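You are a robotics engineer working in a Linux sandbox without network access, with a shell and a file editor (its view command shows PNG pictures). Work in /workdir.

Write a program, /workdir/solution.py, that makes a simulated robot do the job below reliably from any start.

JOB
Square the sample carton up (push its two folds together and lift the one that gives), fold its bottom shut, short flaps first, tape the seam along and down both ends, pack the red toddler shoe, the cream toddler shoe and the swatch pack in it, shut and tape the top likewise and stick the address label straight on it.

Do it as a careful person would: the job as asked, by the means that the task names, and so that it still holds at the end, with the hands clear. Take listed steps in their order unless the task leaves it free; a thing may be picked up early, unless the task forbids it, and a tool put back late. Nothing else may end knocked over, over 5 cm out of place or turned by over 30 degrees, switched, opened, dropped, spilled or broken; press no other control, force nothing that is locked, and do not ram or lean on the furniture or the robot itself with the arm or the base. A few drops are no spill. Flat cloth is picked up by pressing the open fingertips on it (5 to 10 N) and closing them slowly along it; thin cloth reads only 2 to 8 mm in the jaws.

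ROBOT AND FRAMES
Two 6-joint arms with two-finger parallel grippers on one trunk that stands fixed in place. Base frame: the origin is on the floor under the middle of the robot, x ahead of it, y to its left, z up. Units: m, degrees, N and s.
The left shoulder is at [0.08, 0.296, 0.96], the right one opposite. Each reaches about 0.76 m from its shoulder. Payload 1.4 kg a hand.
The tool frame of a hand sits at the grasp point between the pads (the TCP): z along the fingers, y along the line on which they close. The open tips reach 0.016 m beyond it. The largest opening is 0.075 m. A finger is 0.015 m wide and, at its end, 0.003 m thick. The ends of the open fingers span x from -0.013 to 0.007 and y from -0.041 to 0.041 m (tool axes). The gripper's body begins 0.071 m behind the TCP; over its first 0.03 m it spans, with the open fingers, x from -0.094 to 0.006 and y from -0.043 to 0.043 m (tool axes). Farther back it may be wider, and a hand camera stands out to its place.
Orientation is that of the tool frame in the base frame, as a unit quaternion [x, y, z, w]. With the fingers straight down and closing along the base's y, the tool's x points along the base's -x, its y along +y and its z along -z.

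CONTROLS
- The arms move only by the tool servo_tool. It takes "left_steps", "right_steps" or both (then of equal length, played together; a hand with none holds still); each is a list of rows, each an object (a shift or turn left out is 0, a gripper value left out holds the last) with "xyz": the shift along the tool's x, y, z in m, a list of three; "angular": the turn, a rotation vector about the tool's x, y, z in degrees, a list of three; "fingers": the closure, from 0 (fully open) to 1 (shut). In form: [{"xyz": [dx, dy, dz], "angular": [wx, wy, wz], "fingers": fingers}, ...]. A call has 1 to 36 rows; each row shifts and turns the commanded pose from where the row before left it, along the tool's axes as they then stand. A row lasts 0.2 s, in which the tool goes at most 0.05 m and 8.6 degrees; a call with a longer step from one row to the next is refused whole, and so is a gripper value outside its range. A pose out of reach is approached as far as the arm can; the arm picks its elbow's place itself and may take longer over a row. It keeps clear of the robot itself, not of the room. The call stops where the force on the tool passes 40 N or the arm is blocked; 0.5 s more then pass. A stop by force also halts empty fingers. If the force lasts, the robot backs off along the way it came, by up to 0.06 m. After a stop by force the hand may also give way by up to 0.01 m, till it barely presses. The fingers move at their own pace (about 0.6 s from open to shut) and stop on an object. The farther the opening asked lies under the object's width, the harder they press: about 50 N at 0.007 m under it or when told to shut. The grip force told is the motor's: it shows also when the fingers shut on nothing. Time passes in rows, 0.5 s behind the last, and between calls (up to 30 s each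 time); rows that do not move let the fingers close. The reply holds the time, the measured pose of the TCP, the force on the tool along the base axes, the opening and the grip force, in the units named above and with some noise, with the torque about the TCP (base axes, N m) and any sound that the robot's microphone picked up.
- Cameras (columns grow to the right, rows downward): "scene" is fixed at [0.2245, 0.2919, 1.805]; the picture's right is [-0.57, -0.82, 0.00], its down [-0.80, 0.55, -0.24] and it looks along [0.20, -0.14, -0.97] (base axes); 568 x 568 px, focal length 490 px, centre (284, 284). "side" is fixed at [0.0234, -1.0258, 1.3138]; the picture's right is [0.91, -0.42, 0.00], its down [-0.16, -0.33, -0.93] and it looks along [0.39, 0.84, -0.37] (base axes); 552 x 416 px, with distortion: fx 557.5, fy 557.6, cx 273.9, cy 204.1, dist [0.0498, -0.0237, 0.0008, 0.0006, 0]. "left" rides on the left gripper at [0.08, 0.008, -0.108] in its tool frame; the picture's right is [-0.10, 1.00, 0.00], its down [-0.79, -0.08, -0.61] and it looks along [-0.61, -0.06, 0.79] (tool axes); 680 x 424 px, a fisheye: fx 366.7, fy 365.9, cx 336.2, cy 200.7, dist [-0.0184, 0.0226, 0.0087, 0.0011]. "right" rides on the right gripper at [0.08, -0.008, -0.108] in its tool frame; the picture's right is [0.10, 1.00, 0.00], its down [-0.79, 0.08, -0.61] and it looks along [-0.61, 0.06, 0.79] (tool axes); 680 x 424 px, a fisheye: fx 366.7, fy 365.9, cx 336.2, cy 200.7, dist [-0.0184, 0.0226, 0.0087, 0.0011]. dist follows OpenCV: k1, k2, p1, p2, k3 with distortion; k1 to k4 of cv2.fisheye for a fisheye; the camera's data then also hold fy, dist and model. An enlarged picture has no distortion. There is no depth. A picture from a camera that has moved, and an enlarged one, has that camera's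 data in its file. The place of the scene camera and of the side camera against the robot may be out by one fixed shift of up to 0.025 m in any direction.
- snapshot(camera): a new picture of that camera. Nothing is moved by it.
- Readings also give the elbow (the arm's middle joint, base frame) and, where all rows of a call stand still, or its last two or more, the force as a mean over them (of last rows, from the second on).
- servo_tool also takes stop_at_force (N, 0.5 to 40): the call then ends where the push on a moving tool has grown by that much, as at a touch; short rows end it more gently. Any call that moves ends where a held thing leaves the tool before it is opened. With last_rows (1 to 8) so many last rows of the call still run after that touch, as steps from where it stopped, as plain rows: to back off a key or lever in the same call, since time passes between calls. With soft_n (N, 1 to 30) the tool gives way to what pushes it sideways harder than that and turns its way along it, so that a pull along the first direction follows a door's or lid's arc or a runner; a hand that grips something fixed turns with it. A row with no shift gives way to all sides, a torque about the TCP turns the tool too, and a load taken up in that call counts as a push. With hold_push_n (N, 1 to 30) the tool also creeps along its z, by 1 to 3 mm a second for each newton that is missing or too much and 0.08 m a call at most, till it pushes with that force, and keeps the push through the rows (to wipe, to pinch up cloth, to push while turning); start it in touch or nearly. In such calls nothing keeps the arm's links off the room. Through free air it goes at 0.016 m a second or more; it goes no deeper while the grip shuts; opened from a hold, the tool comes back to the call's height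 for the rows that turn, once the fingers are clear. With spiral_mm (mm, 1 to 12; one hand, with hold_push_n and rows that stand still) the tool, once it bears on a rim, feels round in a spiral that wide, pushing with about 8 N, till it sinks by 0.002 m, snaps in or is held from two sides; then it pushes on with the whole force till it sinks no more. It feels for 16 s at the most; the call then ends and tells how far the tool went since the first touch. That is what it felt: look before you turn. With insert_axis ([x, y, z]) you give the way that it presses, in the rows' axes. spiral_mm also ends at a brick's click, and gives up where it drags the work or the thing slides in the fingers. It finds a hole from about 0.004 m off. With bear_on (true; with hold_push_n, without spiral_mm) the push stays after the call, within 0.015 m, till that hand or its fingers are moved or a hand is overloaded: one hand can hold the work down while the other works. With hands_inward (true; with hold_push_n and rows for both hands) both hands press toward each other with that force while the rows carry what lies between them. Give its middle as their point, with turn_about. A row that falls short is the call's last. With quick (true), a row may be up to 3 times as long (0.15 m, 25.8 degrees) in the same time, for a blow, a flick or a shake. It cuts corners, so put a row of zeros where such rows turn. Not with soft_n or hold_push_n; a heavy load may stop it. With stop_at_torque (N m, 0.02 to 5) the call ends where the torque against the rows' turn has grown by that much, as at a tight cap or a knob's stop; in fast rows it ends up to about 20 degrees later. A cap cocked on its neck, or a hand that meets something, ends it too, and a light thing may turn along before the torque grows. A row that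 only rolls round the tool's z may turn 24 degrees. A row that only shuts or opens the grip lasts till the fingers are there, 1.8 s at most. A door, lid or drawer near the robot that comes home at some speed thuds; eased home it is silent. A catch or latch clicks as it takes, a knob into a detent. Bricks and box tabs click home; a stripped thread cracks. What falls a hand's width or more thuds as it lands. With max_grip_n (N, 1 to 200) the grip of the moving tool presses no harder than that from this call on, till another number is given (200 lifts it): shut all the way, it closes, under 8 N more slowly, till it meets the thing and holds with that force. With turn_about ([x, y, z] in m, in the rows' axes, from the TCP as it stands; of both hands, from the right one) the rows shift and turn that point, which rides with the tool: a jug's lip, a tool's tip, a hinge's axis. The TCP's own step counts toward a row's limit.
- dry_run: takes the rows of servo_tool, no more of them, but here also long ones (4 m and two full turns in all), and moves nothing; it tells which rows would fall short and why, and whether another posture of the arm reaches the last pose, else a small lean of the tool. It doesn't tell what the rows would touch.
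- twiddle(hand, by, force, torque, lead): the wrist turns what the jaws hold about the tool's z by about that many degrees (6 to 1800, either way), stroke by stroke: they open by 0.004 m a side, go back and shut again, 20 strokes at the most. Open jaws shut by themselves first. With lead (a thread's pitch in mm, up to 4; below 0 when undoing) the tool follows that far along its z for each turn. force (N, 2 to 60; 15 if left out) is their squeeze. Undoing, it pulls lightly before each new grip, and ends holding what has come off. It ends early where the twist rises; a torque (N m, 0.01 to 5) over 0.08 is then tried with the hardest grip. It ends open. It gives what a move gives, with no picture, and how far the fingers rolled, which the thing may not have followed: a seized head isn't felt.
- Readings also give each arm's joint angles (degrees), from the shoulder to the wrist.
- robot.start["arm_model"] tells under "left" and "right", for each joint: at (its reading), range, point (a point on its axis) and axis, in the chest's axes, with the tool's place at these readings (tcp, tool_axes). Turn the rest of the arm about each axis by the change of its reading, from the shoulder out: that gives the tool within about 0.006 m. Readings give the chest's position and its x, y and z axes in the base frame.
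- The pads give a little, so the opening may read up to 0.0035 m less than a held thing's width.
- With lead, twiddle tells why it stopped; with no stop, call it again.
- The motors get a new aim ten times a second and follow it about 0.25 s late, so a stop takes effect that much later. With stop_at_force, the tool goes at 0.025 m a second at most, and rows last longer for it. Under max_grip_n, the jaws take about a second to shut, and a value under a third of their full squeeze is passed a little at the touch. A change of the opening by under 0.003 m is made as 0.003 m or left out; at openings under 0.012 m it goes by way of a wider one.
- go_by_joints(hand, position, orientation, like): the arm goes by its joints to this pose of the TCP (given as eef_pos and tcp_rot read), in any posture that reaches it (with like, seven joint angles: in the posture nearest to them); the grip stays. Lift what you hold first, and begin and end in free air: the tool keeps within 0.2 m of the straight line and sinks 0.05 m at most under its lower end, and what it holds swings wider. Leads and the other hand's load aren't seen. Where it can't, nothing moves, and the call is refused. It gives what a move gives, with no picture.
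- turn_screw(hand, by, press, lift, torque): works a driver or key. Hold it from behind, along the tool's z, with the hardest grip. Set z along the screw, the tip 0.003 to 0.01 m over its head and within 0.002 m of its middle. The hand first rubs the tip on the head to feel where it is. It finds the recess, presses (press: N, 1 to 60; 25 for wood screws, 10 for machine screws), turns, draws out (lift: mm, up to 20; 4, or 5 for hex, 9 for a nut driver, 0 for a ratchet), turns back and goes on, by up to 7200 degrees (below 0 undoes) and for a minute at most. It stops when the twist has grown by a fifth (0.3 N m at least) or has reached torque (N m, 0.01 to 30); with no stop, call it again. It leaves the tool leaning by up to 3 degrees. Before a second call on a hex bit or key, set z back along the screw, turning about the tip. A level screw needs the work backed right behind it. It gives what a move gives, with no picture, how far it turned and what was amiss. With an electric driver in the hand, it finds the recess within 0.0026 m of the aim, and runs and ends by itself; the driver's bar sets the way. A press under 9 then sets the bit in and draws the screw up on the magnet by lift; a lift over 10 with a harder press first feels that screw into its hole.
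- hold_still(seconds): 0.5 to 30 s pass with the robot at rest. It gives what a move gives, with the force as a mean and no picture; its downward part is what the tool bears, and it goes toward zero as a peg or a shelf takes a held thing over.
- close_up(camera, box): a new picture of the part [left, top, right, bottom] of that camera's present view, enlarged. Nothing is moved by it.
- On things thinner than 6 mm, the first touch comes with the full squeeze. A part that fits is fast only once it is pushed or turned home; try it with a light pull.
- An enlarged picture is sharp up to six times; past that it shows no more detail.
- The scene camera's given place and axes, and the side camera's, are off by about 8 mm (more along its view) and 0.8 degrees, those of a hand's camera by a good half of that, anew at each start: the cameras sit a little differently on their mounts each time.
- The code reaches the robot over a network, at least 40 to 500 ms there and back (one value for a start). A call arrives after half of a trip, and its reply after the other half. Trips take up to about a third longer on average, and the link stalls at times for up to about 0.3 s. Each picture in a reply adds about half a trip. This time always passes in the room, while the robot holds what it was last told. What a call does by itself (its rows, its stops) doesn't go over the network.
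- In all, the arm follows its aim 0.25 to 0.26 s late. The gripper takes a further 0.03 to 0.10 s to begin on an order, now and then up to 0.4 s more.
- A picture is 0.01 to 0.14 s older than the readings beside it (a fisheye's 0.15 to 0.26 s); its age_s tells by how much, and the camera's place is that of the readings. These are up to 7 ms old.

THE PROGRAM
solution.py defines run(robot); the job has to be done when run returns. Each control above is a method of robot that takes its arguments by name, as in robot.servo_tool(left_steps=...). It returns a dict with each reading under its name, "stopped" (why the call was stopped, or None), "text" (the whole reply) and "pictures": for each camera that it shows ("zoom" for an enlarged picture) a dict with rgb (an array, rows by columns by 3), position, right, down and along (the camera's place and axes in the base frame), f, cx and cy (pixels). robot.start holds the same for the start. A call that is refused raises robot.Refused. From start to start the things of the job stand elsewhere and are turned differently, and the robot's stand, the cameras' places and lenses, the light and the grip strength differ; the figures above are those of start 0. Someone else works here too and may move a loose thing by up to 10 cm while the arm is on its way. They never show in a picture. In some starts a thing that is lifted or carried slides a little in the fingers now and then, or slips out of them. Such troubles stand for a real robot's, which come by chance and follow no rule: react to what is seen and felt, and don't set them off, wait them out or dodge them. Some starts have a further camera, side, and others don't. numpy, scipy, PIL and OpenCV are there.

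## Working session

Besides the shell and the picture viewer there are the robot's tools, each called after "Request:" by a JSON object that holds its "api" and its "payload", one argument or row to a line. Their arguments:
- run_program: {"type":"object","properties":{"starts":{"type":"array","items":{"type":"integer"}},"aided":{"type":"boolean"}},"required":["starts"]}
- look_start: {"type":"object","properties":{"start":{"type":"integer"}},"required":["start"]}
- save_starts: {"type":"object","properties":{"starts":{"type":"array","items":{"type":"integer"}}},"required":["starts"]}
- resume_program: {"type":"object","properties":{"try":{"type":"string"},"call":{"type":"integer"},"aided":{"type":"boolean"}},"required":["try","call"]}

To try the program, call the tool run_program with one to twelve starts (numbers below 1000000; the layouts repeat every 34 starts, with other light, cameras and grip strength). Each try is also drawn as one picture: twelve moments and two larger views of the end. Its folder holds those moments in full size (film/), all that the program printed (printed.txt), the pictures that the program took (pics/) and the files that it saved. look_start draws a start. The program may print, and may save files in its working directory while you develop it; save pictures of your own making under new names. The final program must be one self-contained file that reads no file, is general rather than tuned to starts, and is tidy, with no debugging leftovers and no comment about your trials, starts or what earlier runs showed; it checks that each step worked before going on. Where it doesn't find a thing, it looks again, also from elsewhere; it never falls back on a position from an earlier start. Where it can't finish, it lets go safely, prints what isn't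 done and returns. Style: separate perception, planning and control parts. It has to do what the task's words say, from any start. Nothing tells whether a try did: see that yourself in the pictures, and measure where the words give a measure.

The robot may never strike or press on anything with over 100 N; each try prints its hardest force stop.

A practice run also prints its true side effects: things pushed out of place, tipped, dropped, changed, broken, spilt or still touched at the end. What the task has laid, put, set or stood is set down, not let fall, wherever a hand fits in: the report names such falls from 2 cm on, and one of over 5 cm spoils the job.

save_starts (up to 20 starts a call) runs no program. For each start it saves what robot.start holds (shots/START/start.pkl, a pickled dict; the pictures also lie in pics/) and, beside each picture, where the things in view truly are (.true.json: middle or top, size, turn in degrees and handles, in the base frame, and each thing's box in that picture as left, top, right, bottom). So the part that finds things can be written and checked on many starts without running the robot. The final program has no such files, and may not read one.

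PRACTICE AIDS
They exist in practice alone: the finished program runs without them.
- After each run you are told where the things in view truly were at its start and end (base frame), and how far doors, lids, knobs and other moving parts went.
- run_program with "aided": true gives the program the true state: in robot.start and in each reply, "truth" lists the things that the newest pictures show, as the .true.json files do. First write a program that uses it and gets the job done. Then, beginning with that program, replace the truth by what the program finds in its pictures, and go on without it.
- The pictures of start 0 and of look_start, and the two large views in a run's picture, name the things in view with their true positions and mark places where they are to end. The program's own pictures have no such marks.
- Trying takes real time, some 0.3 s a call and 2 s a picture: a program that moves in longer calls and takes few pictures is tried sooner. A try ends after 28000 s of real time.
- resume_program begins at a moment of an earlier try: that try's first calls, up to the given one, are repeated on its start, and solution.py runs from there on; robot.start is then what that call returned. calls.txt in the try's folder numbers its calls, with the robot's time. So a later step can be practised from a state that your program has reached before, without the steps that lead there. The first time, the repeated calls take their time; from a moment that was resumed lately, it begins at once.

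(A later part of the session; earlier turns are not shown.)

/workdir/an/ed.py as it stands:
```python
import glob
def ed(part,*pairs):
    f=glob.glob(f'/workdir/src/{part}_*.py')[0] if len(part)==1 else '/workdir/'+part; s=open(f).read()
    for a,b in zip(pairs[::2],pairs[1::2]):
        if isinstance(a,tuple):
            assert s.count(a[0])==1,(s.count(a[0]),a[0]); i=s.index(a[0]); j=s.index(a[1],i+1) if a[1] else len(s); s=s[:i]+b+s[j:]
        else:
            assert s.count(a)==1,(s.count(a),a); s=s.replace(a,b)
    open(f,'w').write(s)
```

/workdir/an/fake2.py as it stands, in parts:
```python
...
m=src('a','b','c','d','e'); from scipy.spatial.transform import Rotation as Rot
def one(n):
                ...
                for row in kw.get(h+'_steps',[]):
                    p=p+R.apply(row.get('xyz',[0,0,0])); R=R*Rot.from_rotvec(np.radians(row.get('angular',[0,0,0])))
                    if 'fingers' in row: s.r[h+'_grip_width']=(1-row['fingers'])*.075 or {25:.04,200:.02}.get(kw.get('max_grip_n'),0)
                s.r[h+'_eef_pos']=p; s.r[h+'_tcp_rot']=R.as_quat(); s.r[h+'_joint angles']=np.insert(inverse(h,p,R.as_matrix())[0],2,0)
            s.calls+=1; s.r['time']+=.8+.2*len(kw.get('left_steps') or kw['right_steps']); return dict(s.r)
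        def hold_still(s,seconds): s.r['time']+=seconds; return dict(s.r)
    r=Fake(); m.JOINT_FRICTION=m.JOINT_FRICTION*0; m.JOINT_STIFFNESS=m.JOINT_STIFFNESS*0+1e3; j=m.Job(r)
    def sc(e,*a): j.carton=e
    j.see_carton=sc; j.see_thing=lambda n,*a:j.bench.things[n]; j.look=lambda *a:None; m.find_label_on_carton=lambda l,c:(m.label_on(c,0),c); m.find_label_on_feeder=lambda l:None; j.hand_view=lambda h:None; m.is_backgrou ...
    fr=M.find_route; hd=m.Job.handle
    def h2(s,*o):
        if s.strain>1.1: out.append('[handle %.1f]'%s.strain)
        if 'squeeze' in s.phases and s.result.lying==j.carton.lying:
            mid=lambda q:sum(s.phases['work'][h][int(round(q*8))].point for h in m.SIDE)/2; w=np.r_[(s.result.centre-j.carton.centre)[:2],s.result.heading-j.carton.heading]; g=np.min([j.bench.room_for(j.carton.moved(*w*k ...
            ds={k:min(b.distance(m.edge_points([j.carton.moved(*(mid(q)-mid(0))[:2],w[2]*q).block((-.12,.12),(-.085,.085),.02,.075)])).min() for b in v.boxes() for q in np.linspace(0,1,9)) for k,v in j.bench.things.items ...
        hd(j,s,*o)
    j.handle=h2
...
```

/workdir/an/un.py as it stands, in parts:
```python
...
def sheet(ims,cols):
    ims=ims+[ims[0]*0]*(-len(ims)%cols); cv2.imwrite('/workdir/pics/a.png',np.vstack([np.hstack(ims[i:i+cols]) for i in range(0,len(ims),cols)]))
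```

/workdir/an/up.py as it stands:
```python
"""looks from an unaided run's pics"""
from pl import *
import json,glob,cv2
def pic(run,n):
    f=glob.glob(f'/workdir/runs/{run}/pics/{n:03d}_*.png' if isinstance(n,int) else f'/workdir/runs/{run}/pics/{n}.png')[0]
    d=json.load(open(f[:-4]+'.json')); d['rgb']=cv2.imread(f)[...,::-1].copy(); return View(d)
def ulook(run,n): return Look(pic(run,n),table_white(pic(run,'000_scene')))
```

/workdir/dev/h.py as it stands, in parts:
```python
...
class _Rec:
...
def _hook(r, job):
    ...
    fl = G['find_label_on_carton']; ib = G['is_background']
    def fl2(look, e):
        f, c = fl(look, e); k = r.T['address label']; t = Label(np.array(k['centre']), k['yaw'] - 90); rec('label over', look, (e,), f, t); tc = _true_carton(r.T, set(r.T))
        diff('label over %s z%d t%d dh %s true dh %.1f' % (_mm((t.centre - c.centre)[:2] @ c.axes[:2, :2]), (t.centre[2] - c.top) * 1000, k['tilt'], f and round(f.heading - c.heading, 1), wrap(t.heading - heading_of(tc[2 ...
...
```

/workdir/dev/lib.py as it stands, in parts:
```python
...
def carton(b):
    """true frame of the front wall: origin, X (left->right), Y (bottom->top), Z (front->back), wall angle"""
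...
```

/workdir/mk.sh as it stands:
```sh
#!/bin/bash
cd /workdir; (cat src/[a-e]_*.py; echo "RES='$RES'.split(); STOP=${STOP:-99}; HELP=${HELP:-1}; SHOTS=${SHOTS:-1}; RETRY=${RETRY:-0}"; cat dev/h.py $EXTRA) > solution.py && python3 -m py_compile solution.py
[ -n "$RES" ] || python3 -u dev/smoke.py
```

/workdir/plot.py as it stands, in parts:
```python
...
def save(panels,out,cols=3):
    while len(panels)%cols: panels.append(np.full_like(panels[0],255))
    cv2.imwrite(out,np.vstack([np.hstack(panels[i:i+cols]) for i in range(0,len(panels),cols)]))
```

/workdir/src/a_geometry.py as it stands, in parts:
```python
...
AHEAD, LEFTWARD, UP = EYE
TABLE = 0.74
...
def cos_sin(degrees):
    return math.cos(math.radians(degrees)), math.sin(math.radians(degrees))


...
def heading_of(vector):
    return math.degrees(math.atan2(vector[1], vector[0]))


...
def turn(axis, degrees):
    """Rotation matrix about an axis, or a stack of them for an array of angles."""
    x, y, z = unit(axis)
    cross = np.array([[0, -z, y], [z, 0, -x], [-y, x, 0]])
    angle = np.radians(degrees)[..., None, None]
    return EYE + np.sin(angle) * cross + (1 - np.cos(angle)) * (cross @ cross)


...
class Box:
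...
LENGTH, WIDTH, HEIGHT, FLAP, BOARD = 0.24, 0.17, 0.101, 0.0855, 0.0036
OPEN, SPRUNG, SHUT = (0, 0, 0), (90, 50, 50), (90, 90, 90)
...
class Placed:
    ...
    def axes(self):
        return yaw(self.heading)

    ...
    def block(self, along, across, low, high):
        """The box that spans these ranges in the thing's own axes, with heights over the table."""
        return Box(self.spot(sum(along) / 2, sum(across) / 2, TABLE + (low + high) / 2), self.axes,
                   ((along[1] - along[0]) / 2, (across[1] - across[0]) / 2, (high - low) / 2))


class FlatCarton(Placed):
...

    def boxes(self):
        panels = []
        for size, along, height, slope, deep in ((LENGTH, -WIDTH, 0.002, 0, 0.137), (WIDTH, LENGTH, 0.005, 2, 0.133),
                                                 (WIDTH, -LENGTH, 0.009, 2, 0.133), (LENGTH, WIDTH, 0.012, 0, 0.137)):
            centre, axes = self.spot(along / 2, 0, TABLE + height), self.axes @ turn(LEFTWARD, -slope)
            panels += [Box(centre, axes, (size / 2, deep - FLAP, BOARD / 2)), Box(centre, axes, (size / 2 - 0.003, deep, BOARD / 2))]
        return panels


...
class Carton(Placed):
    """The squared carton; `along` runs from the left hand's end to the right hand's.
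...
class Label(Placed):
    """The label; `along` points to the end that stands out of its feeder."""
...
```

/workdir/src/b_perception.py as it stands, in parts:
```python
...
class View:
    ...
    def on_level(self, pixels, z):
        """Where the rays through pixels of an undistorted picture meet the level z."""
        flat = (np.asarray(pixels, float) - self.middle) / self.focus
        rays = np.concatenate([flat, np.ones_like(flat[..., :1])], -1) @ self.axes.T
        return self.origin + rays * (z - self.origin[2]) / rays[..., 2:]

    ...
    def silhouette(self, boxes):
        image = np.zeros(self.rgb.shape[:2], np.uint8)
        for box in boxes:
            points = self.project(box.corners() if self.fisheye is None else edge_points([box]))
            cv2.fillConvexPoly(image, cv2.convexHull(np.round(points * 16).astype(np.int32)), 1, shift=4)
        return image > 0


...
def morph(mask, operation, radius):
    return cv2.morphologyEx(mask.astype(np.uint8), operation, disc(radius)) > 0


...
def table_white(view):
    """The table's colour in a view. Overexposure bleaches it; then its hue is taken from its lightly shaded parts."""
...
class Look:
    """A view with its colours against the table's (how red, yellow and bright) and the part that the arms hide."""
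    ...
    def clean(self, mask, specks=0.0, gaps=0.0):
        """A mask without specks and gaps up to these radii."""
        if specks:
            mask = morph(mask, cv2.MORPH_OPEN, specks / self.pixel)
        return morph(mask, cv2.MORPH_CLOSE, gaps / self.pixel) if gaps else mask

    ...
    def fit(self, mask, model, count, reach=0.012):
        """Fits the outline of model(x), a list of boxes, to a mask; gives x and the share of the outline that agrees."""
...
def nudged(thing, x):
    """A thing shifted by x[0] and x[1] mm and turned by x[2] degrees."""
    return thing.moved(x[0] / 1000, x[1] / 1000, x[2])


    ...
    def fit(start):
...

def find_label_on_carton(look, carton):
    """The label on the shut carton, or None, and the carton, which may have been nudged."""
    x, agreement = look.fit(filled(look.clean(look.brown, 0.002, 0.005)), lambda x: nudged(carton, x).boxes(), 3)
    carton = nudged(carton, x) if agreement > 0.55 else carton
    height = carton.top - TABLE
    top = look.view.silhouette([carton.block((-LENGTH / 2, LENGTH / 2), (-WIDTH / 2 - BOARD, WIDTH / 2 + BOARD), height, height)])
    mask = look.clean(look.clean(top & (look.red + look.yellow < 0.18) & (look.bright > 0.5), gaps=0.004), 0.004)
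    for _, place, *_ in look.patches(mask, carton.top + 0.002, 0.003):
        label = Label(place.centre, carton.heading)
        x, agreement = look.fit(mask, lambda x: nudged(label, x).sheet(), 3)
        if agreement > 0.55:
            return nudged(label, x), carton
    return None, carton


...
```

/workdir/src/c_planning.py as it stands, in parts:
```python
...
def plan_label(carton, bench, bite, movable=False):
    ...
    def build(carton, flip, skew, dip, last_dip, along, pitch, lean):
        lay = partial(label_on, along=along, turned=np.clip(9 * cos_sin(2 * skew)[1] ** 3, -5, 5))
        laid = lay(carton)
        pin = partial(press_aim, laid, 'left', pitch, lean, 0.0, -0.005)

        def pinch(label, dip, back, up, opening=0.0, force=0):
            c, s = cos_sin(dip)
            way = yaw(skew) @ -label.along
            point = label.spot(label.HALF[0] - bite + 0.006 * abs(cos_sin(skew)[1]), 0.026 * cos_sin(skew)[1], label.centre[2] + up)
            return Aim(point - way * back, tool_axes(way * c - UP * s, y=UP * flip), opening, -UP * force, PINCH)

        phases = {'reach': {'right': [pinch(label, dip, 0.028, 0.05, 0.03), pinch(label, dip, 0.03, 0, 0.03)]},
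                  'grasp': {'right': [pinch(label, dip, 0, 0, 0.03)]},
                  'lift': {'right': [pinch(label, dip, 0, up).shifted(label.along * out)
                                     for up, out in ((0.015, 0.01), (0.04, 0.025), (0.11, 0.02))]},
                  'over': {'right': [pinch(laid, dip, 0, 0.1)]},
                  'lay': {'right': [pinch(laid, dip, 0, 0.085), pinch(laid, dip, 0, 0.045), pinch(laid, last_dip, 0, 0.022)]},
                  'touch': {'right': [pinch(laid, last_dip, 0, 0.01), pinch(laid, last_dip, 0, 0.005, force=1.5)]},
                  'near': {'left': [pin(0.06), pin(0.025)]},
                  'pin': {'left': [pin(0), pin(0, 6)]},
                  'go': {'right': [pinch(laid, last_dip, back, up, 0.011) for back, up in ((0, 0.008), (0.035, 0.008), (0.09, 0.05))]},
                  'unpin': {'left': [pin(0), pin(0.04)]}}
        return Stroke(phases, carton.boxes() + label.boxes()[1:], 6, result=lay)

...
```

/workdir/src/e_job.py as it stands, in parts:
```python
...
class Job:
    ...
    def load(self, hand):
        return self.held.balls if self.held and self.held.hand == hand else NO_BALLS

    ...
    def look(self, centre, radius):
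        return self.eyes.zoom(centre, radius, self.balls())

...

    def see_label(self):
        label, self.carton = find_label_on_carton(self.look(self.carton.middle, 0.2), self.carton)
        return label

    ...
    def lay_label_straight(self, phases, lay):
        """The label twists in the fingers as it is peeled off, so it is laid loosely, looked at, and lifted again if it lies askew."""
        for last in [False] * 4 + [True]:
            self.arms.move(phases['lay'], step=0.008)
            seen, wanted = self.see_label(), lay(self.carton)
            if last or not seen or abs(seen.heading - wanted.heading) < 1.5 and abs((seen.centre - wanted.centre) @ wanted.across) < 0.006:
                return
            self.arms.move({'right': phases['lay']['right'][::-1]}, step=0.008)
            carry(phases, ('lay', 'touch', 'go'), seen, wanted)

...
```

```bash
cd /workdir/an && sed -n '/    def fit(self/,/^def in_reach/p' ../src/b_perception.py; cat > lab4.py <<'E'
from up import *
import pickle,os
from multiprocessing import Pool
def bent(l,flat,rise):
    L=2*l.HALF[0]; a=flat*L; b=L-a; ax=l.axes@turn(LEFTWARD,-math.degrees(math.asin(np.clip(rise/b,-.9,.9)))); k=l.centre+l.along*(a-L/2)
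    return [Box(k-l.along*a/2,l.axes,(a/2,l.HALF[1],.0002)),Box(k+ax[:,0]*b/2,ax,(b/2,l.HALF[1],.0002))]
def one(o):
    run,f,h=o; white=table_white(pic(run,'000_scene')); look=Look(pic(run,h[0]),white); k=Carton(*h[5],SHUT,SHUT)
    l,k=find_label_on_carton(look,k); height=k.top-TABLE
    top = look.view.silhouette([k.block((-LENGTH / 2, LENGTH / 2), (-WIDTH / 2 - BOARD, WIDTH / 2 + BOARD), height, height)])
    dark=look.clean(look.dark&top,.004); 
    if dark.sum()*look.pixel**2<.0004: return None
    look.hidden=morph(dark,cv2.MORPH_DILATE,.006/look.pixel)
    mask = look.clean(look.clean(top & (look.red + look.yellow < 0.18) & (look.bright > 0.5), gaps=0.004), 0.004)
    out=[h[4][1]/h[4][2],h[4][0]/h[4][2],h[1],f[1]-h[1]]
    for flat,rise,free in ((.01,.022,0),(.35,.022,0),(.35,.022,1),(.5,.022,1)):
        x,a=look.fit(mask,lambda x:bent(nudged(l,x),flat,rise+free*x[-1]/500),3+free); out.append(f[1]-(nudged(l,x).heading-k.heading))
    P=look.view.on_level(np.argwhere(dark)[:,::-1],k.top+.03); q=(P-l.centre)@k.axes; near=q[np.linalg.norm(q[:,:2]-(.046,0),axis=1)<.06].mean(0)
    return out+[heading_of(near[:2]-(.04,0)),int(run[9:])]
if __name__=='__main__':
    X=np.array([o for o in Pool(2).map(one,pickle.load(open('lab3.pkl','rb'))) if o]); np.save('lab4.npy',X); np.set_printoptions(precision=1,suppress=True,linewidth=150)
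    print(len(X),X[:,3:8].mean(0),X[:,3:8].std(0),np.median(abs(X[:,3:8]),0)); print(X[(abs(X[:,2])>2)|(abs(X[:,5])>2)|(abs(X[:,8])>30)][:,[9,8,0,1,2,3,4,5,6,7]])
E
python3 lab4.py
```

```text
    def fit(self, mask, model, count, reach=0.012):
        """Fits the outline of model(x), a list of boxes, to a mask; gives x and the share of the outline that agrees."""
        distance, x = signed_distance(mask), np.zeros(count + 1)
        size = self.view.pixel_size(model(x)[0].centre)
        for scale in (reach, reach / 3, 0.0015):
            outline = outline_of(self.view, model(x))
            seen = outline & (self.at(self.hidden, edge_points(model(x))) < 0.5)
            if seen.sum() <= 0.45 * outline.sum():
                return x, 0.0

            def misfit(x):
                """The last of x is how many mm the mask spills over the outline."""
                return (self.at(distance, edge_points(model(x))[seen]) * size + x[-1] / 1000) / scale

            x = least_squares(lambda x: np.r_[misfit(x), 0.02 * x, x[-1] * 0.001 / scale], x, loss='cauchy', max_nfev=15, ftol=1e-3).x
        agrees = np.abs(misfit(x)) < 2.2
        slopes = np.array([misfit(x + step) - misfit(x - step) for step in np.eye(count + 1)[:2] * 2])[:, agrees] * 1.5 / 4
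        return x, float(agrees.mean()) * (np.linalg.eigvalsh(slopes @ slopes.T)[0] > 3 and abs(x[-1]) < 7)


def nudged(thing, x):
    """A thing shifted by x[0] and x[1] mm and turned by x[2] degrees."""
    return thing.moved(x[0] / 1000, x[1] / 1000, x[2])


def in_reach(place, farthest=0.78):
62 [-1.5  0.7  0.7  0.8  0.4] [2.4 1.9 1.8 1.7 1.6] [2.  0.7 0.8 0.8 0.7]
[[148.   30.2  -0.2   0.1   0.6  -0.5   1.1   1.2   1.3   1.1]
 [152.   30.4  -0.4  -0.3   2.8  -2.6  -0.1   0.4   0.5   0.4]
 [156.  -83.1  -0.   -0.3 -10.1   6.3   7.2   7.5   7.5   7.4]
 [158.   52.7   0.1  -0.2   6.3  -5.4  -4.8  -5.1  -4.9  -4.9]
 [159.   49.5   0.1  -0.2   0.9   0.5   0.1  -0.1  -0.2   0.1]
 [161.  -14.9  -0.1  -0.1  -2.5  -0.    0.6   1.1   1.    0.7]
 [163.   39.2  -0.4  -0.3   2.8  -5.3  -1.1  -1.1  -0.3  -0.8]
 [164.   12.8  -0.3   0.2  -3.5   0.4  -0.9  -1.5  -1.5  -2.2]
 [168.   15.5  -0.4  -0.    0.6  -2.4   1.9   2.3   2.6   2. ]
 [169.  -52.6  -0.3  -0.1  -1.    0.1   2.3   2.8   1.8   1.4]
 [170.   34.5  -0.4  -0.2   0.5  -4.2  -0.3  -0.4   0.   -0.6]
 [171.   30.4   0.2  -0.    2.    2.3   0.4   0.2   0.3   0.7]
 [166.  -59.   -0.4  -0.2  -2.3  -0.7   3.5   3.4   2.3   0.7]
 [172.   27.3  -0.1   0.2  -1.8   1.1   2.4   2.4   2.4   2.2]
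 [173.  -56.1  -0.2  -0.    0.5  -0.8   1.7   1.7   1.    0.6]
 [175.   34.3  -0.4  -0.2   0.5  -4.6  -0.7  -0.8  -0.7  -1.3]
 [179.   40.   -0.3  -0.1   3.8  -2.2   0.3   0.6   1.    0.5]
 [180.   44.   -0.2  -0.1   4.   -2.5  -0.   -0.4  -0.3  -0.1]
 [184.   31.4  -0.1  -0.1   0.6  -2.   -0.6  -0.6  -0.5  -0.7]
 [186.   35.4  -0.4  -0.2   2.9  -2.3   1.5   1.7   2.6   2.1]
 [188.   32.   -0.2  -0.    0.2  -0.8   0.7   0.8   1.1   0.8]
 [190.  -50.9  -0.4  -0.1  -4.9  -0.1   3.3   3.4   3.    2.2]
 [192.   48.4  -0.4  -0.4   4.4  -5.4  -1.3  -1.3  -0.8  -1.2]
 [193.   43.2  -0.3  -0.4   1.9  -4.1  -0.4  -0.4  -0.1  -0.5]
 [196.   33.   -0.3  -0.1   3.2  -3.3   0.2   0.7   1.2   0.8]
 [197.   30.6  -0.2  -0.    2.1  -2.    0.5   0.5   0.8   0.3]
 [200.  -52.7  -0.4  -0.2  -1.2   0.    5.    4.3   3.3   1.8]
 [204.   36.7  -0.3  -0.3   0.1  -5.5  -2.3  -1.9  -1.9  -2.4]
 [205.   24.7   0.1  -0.3   1.6   4.9   4.6   4.4   4.4   4.4]
 [206.   38.7   0.   -0.5   0.4   1.3   1.    0.7   0.7   0.7]
 [207.   25.9  -0.1   0.2   2.4  -0.8   0.2   0.2   0.2   0.2]
 [209.   31.4  -0.2   0.    0.8  -1.2   0.7   0.6   0.6   0.5]
 [212.  -52.1  -0.4  -0.1   1.1   0.2   5.2   4.4   2.6   1.7]
 [213.  -63.   -0.3  -0.1  -1.8   1.2   4.2   3.8   3.    2.1]]
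```

```bash
cd /workdir/an && python3 - <<'E'
from ed import ed
ed('an/lab4.py','((.01,.022,0),(.35,.022,0),(.35,.022,1),(.5,.022,1))','((.5,.018,0),(.5,.022,0),(.5,.026,0),(.5,.022,1))','free*x[-1]/500','free*x[3]/500',"; print(X[(abs(X[:,2])>2)|(abs(X[:,5])>2)|(abs(X[:,8])>30)][:,[9,8,0,1,2,3,4,5,6,7]])","; print(np.percentile(abs(X[:,3:8]),(75,90,95),axis=0))")
E
python3 lab4.py; grep -n "sheet()" ../src/*.py | cut -c1-150
```

```text
62 [-1.5 -0.   0.3  0.7  0. ] [2.4 1.8 1.7 1.6 1.8] [2.  0.9 0.7 0.8 0.7]
[[3.1 1.8 1.5 1.8 1.5]
 [5.3 2.5 2.2 2.2 2.2]
 [5.5 3.1 2.5 3.  4.3]]
../src/a_geometry.py:405:        return self.sheet() + [self.block((-0.086, 0.034), (-0.06, 0.06), 0, self.FEEDER_HEIGHT)]
../src/b_perception.py:451:            x, agreement = shown.fit(~part, lambda x: nudged(label, x).sheet(), 3, reach=0.006)
../src/b_perception.py:466:        x, agreement = look.fit(mask, lambda x: nudged(label, x).sheet(), 3)
../src/c_planning.py:360:                      gaps=[*gap_to_boxes(landing, bench.boxes()), gap_to_boxes(rising, feeder.sheet()), gap_to_boxes(far_edg
```

```bash
cd /workdir/an && python3 - <<'E'
from ed import ed
ed('a','''    def boxes(self):
        return self.sheet() + [''','''    def held_sheet(self):
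        """The label while one half lies flat and the other rises to the fingers."""
        half, rising = (self.HALF[0] / 2, self.HALF[1], 0.0002), self.axes @ turn(LEFTWARD, -23)
        return [Box(self.centre - self.along * half[0], self.axes, half), Box(self.centre + rising[:, 0] * half[0], rising, half)]

    def boxes(self):
        return self.sheet() + [''')
ed('b','def find_label_on_carton(look, carton):','def find_label_on_carton(look, carton, shape=Label.sheet):',
'look.fit(mask, lambda x: nudged(label, x).sheet(), 3)\n','look.fit(mask, lambda x: shape(nudged(label, x)), 3)\n')
ed('c','turned=np.clip(9 * cos_sin(2 * skew)[1] ** 3, -5, 5)','turned=2 * cos_sin(2 * skew)[1] ** 3')
ed('e','''    def see_label(self):
        label, self.carton = find_label_on_carton(self.look(self.carton.middle, 0.2), self.carton)''','''    def see_label(self, shape=Label.sheet):
        label, self.carton = find_label_on_carton(self.look(self.carton.middle, 0.2), self.carton, shape)''',
'seen, wanted = self.see_label(), lay','seen, wanted = self.see_label(Label.held_sheet), lay')
ed('dev/h.py','''    def fl2(look, e):
        f, c = fl(look, e);''','''    def fl2(look, e, *a):
        f, c = fl(look, e, *a);''')
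ed('an/fake2.py','lambda l,c:(m.label_on','lambda l,c,*a:(m.label_on')
E
python3 fake2.py 2 9 | cut -c1-200; cd ..; cp -r src bak/src_c23b; HELP=0 SHOTS=0 RETRY=1 ./mk.sh | tail -1
```

```text
2 cpu 58 calls 368 t 1273 3: [strain 1.1] 8: [edge -46] [edge -46]
9 cpu 52 calls 368 t 1276 14: [high lab 1.06]
smoke ok
```

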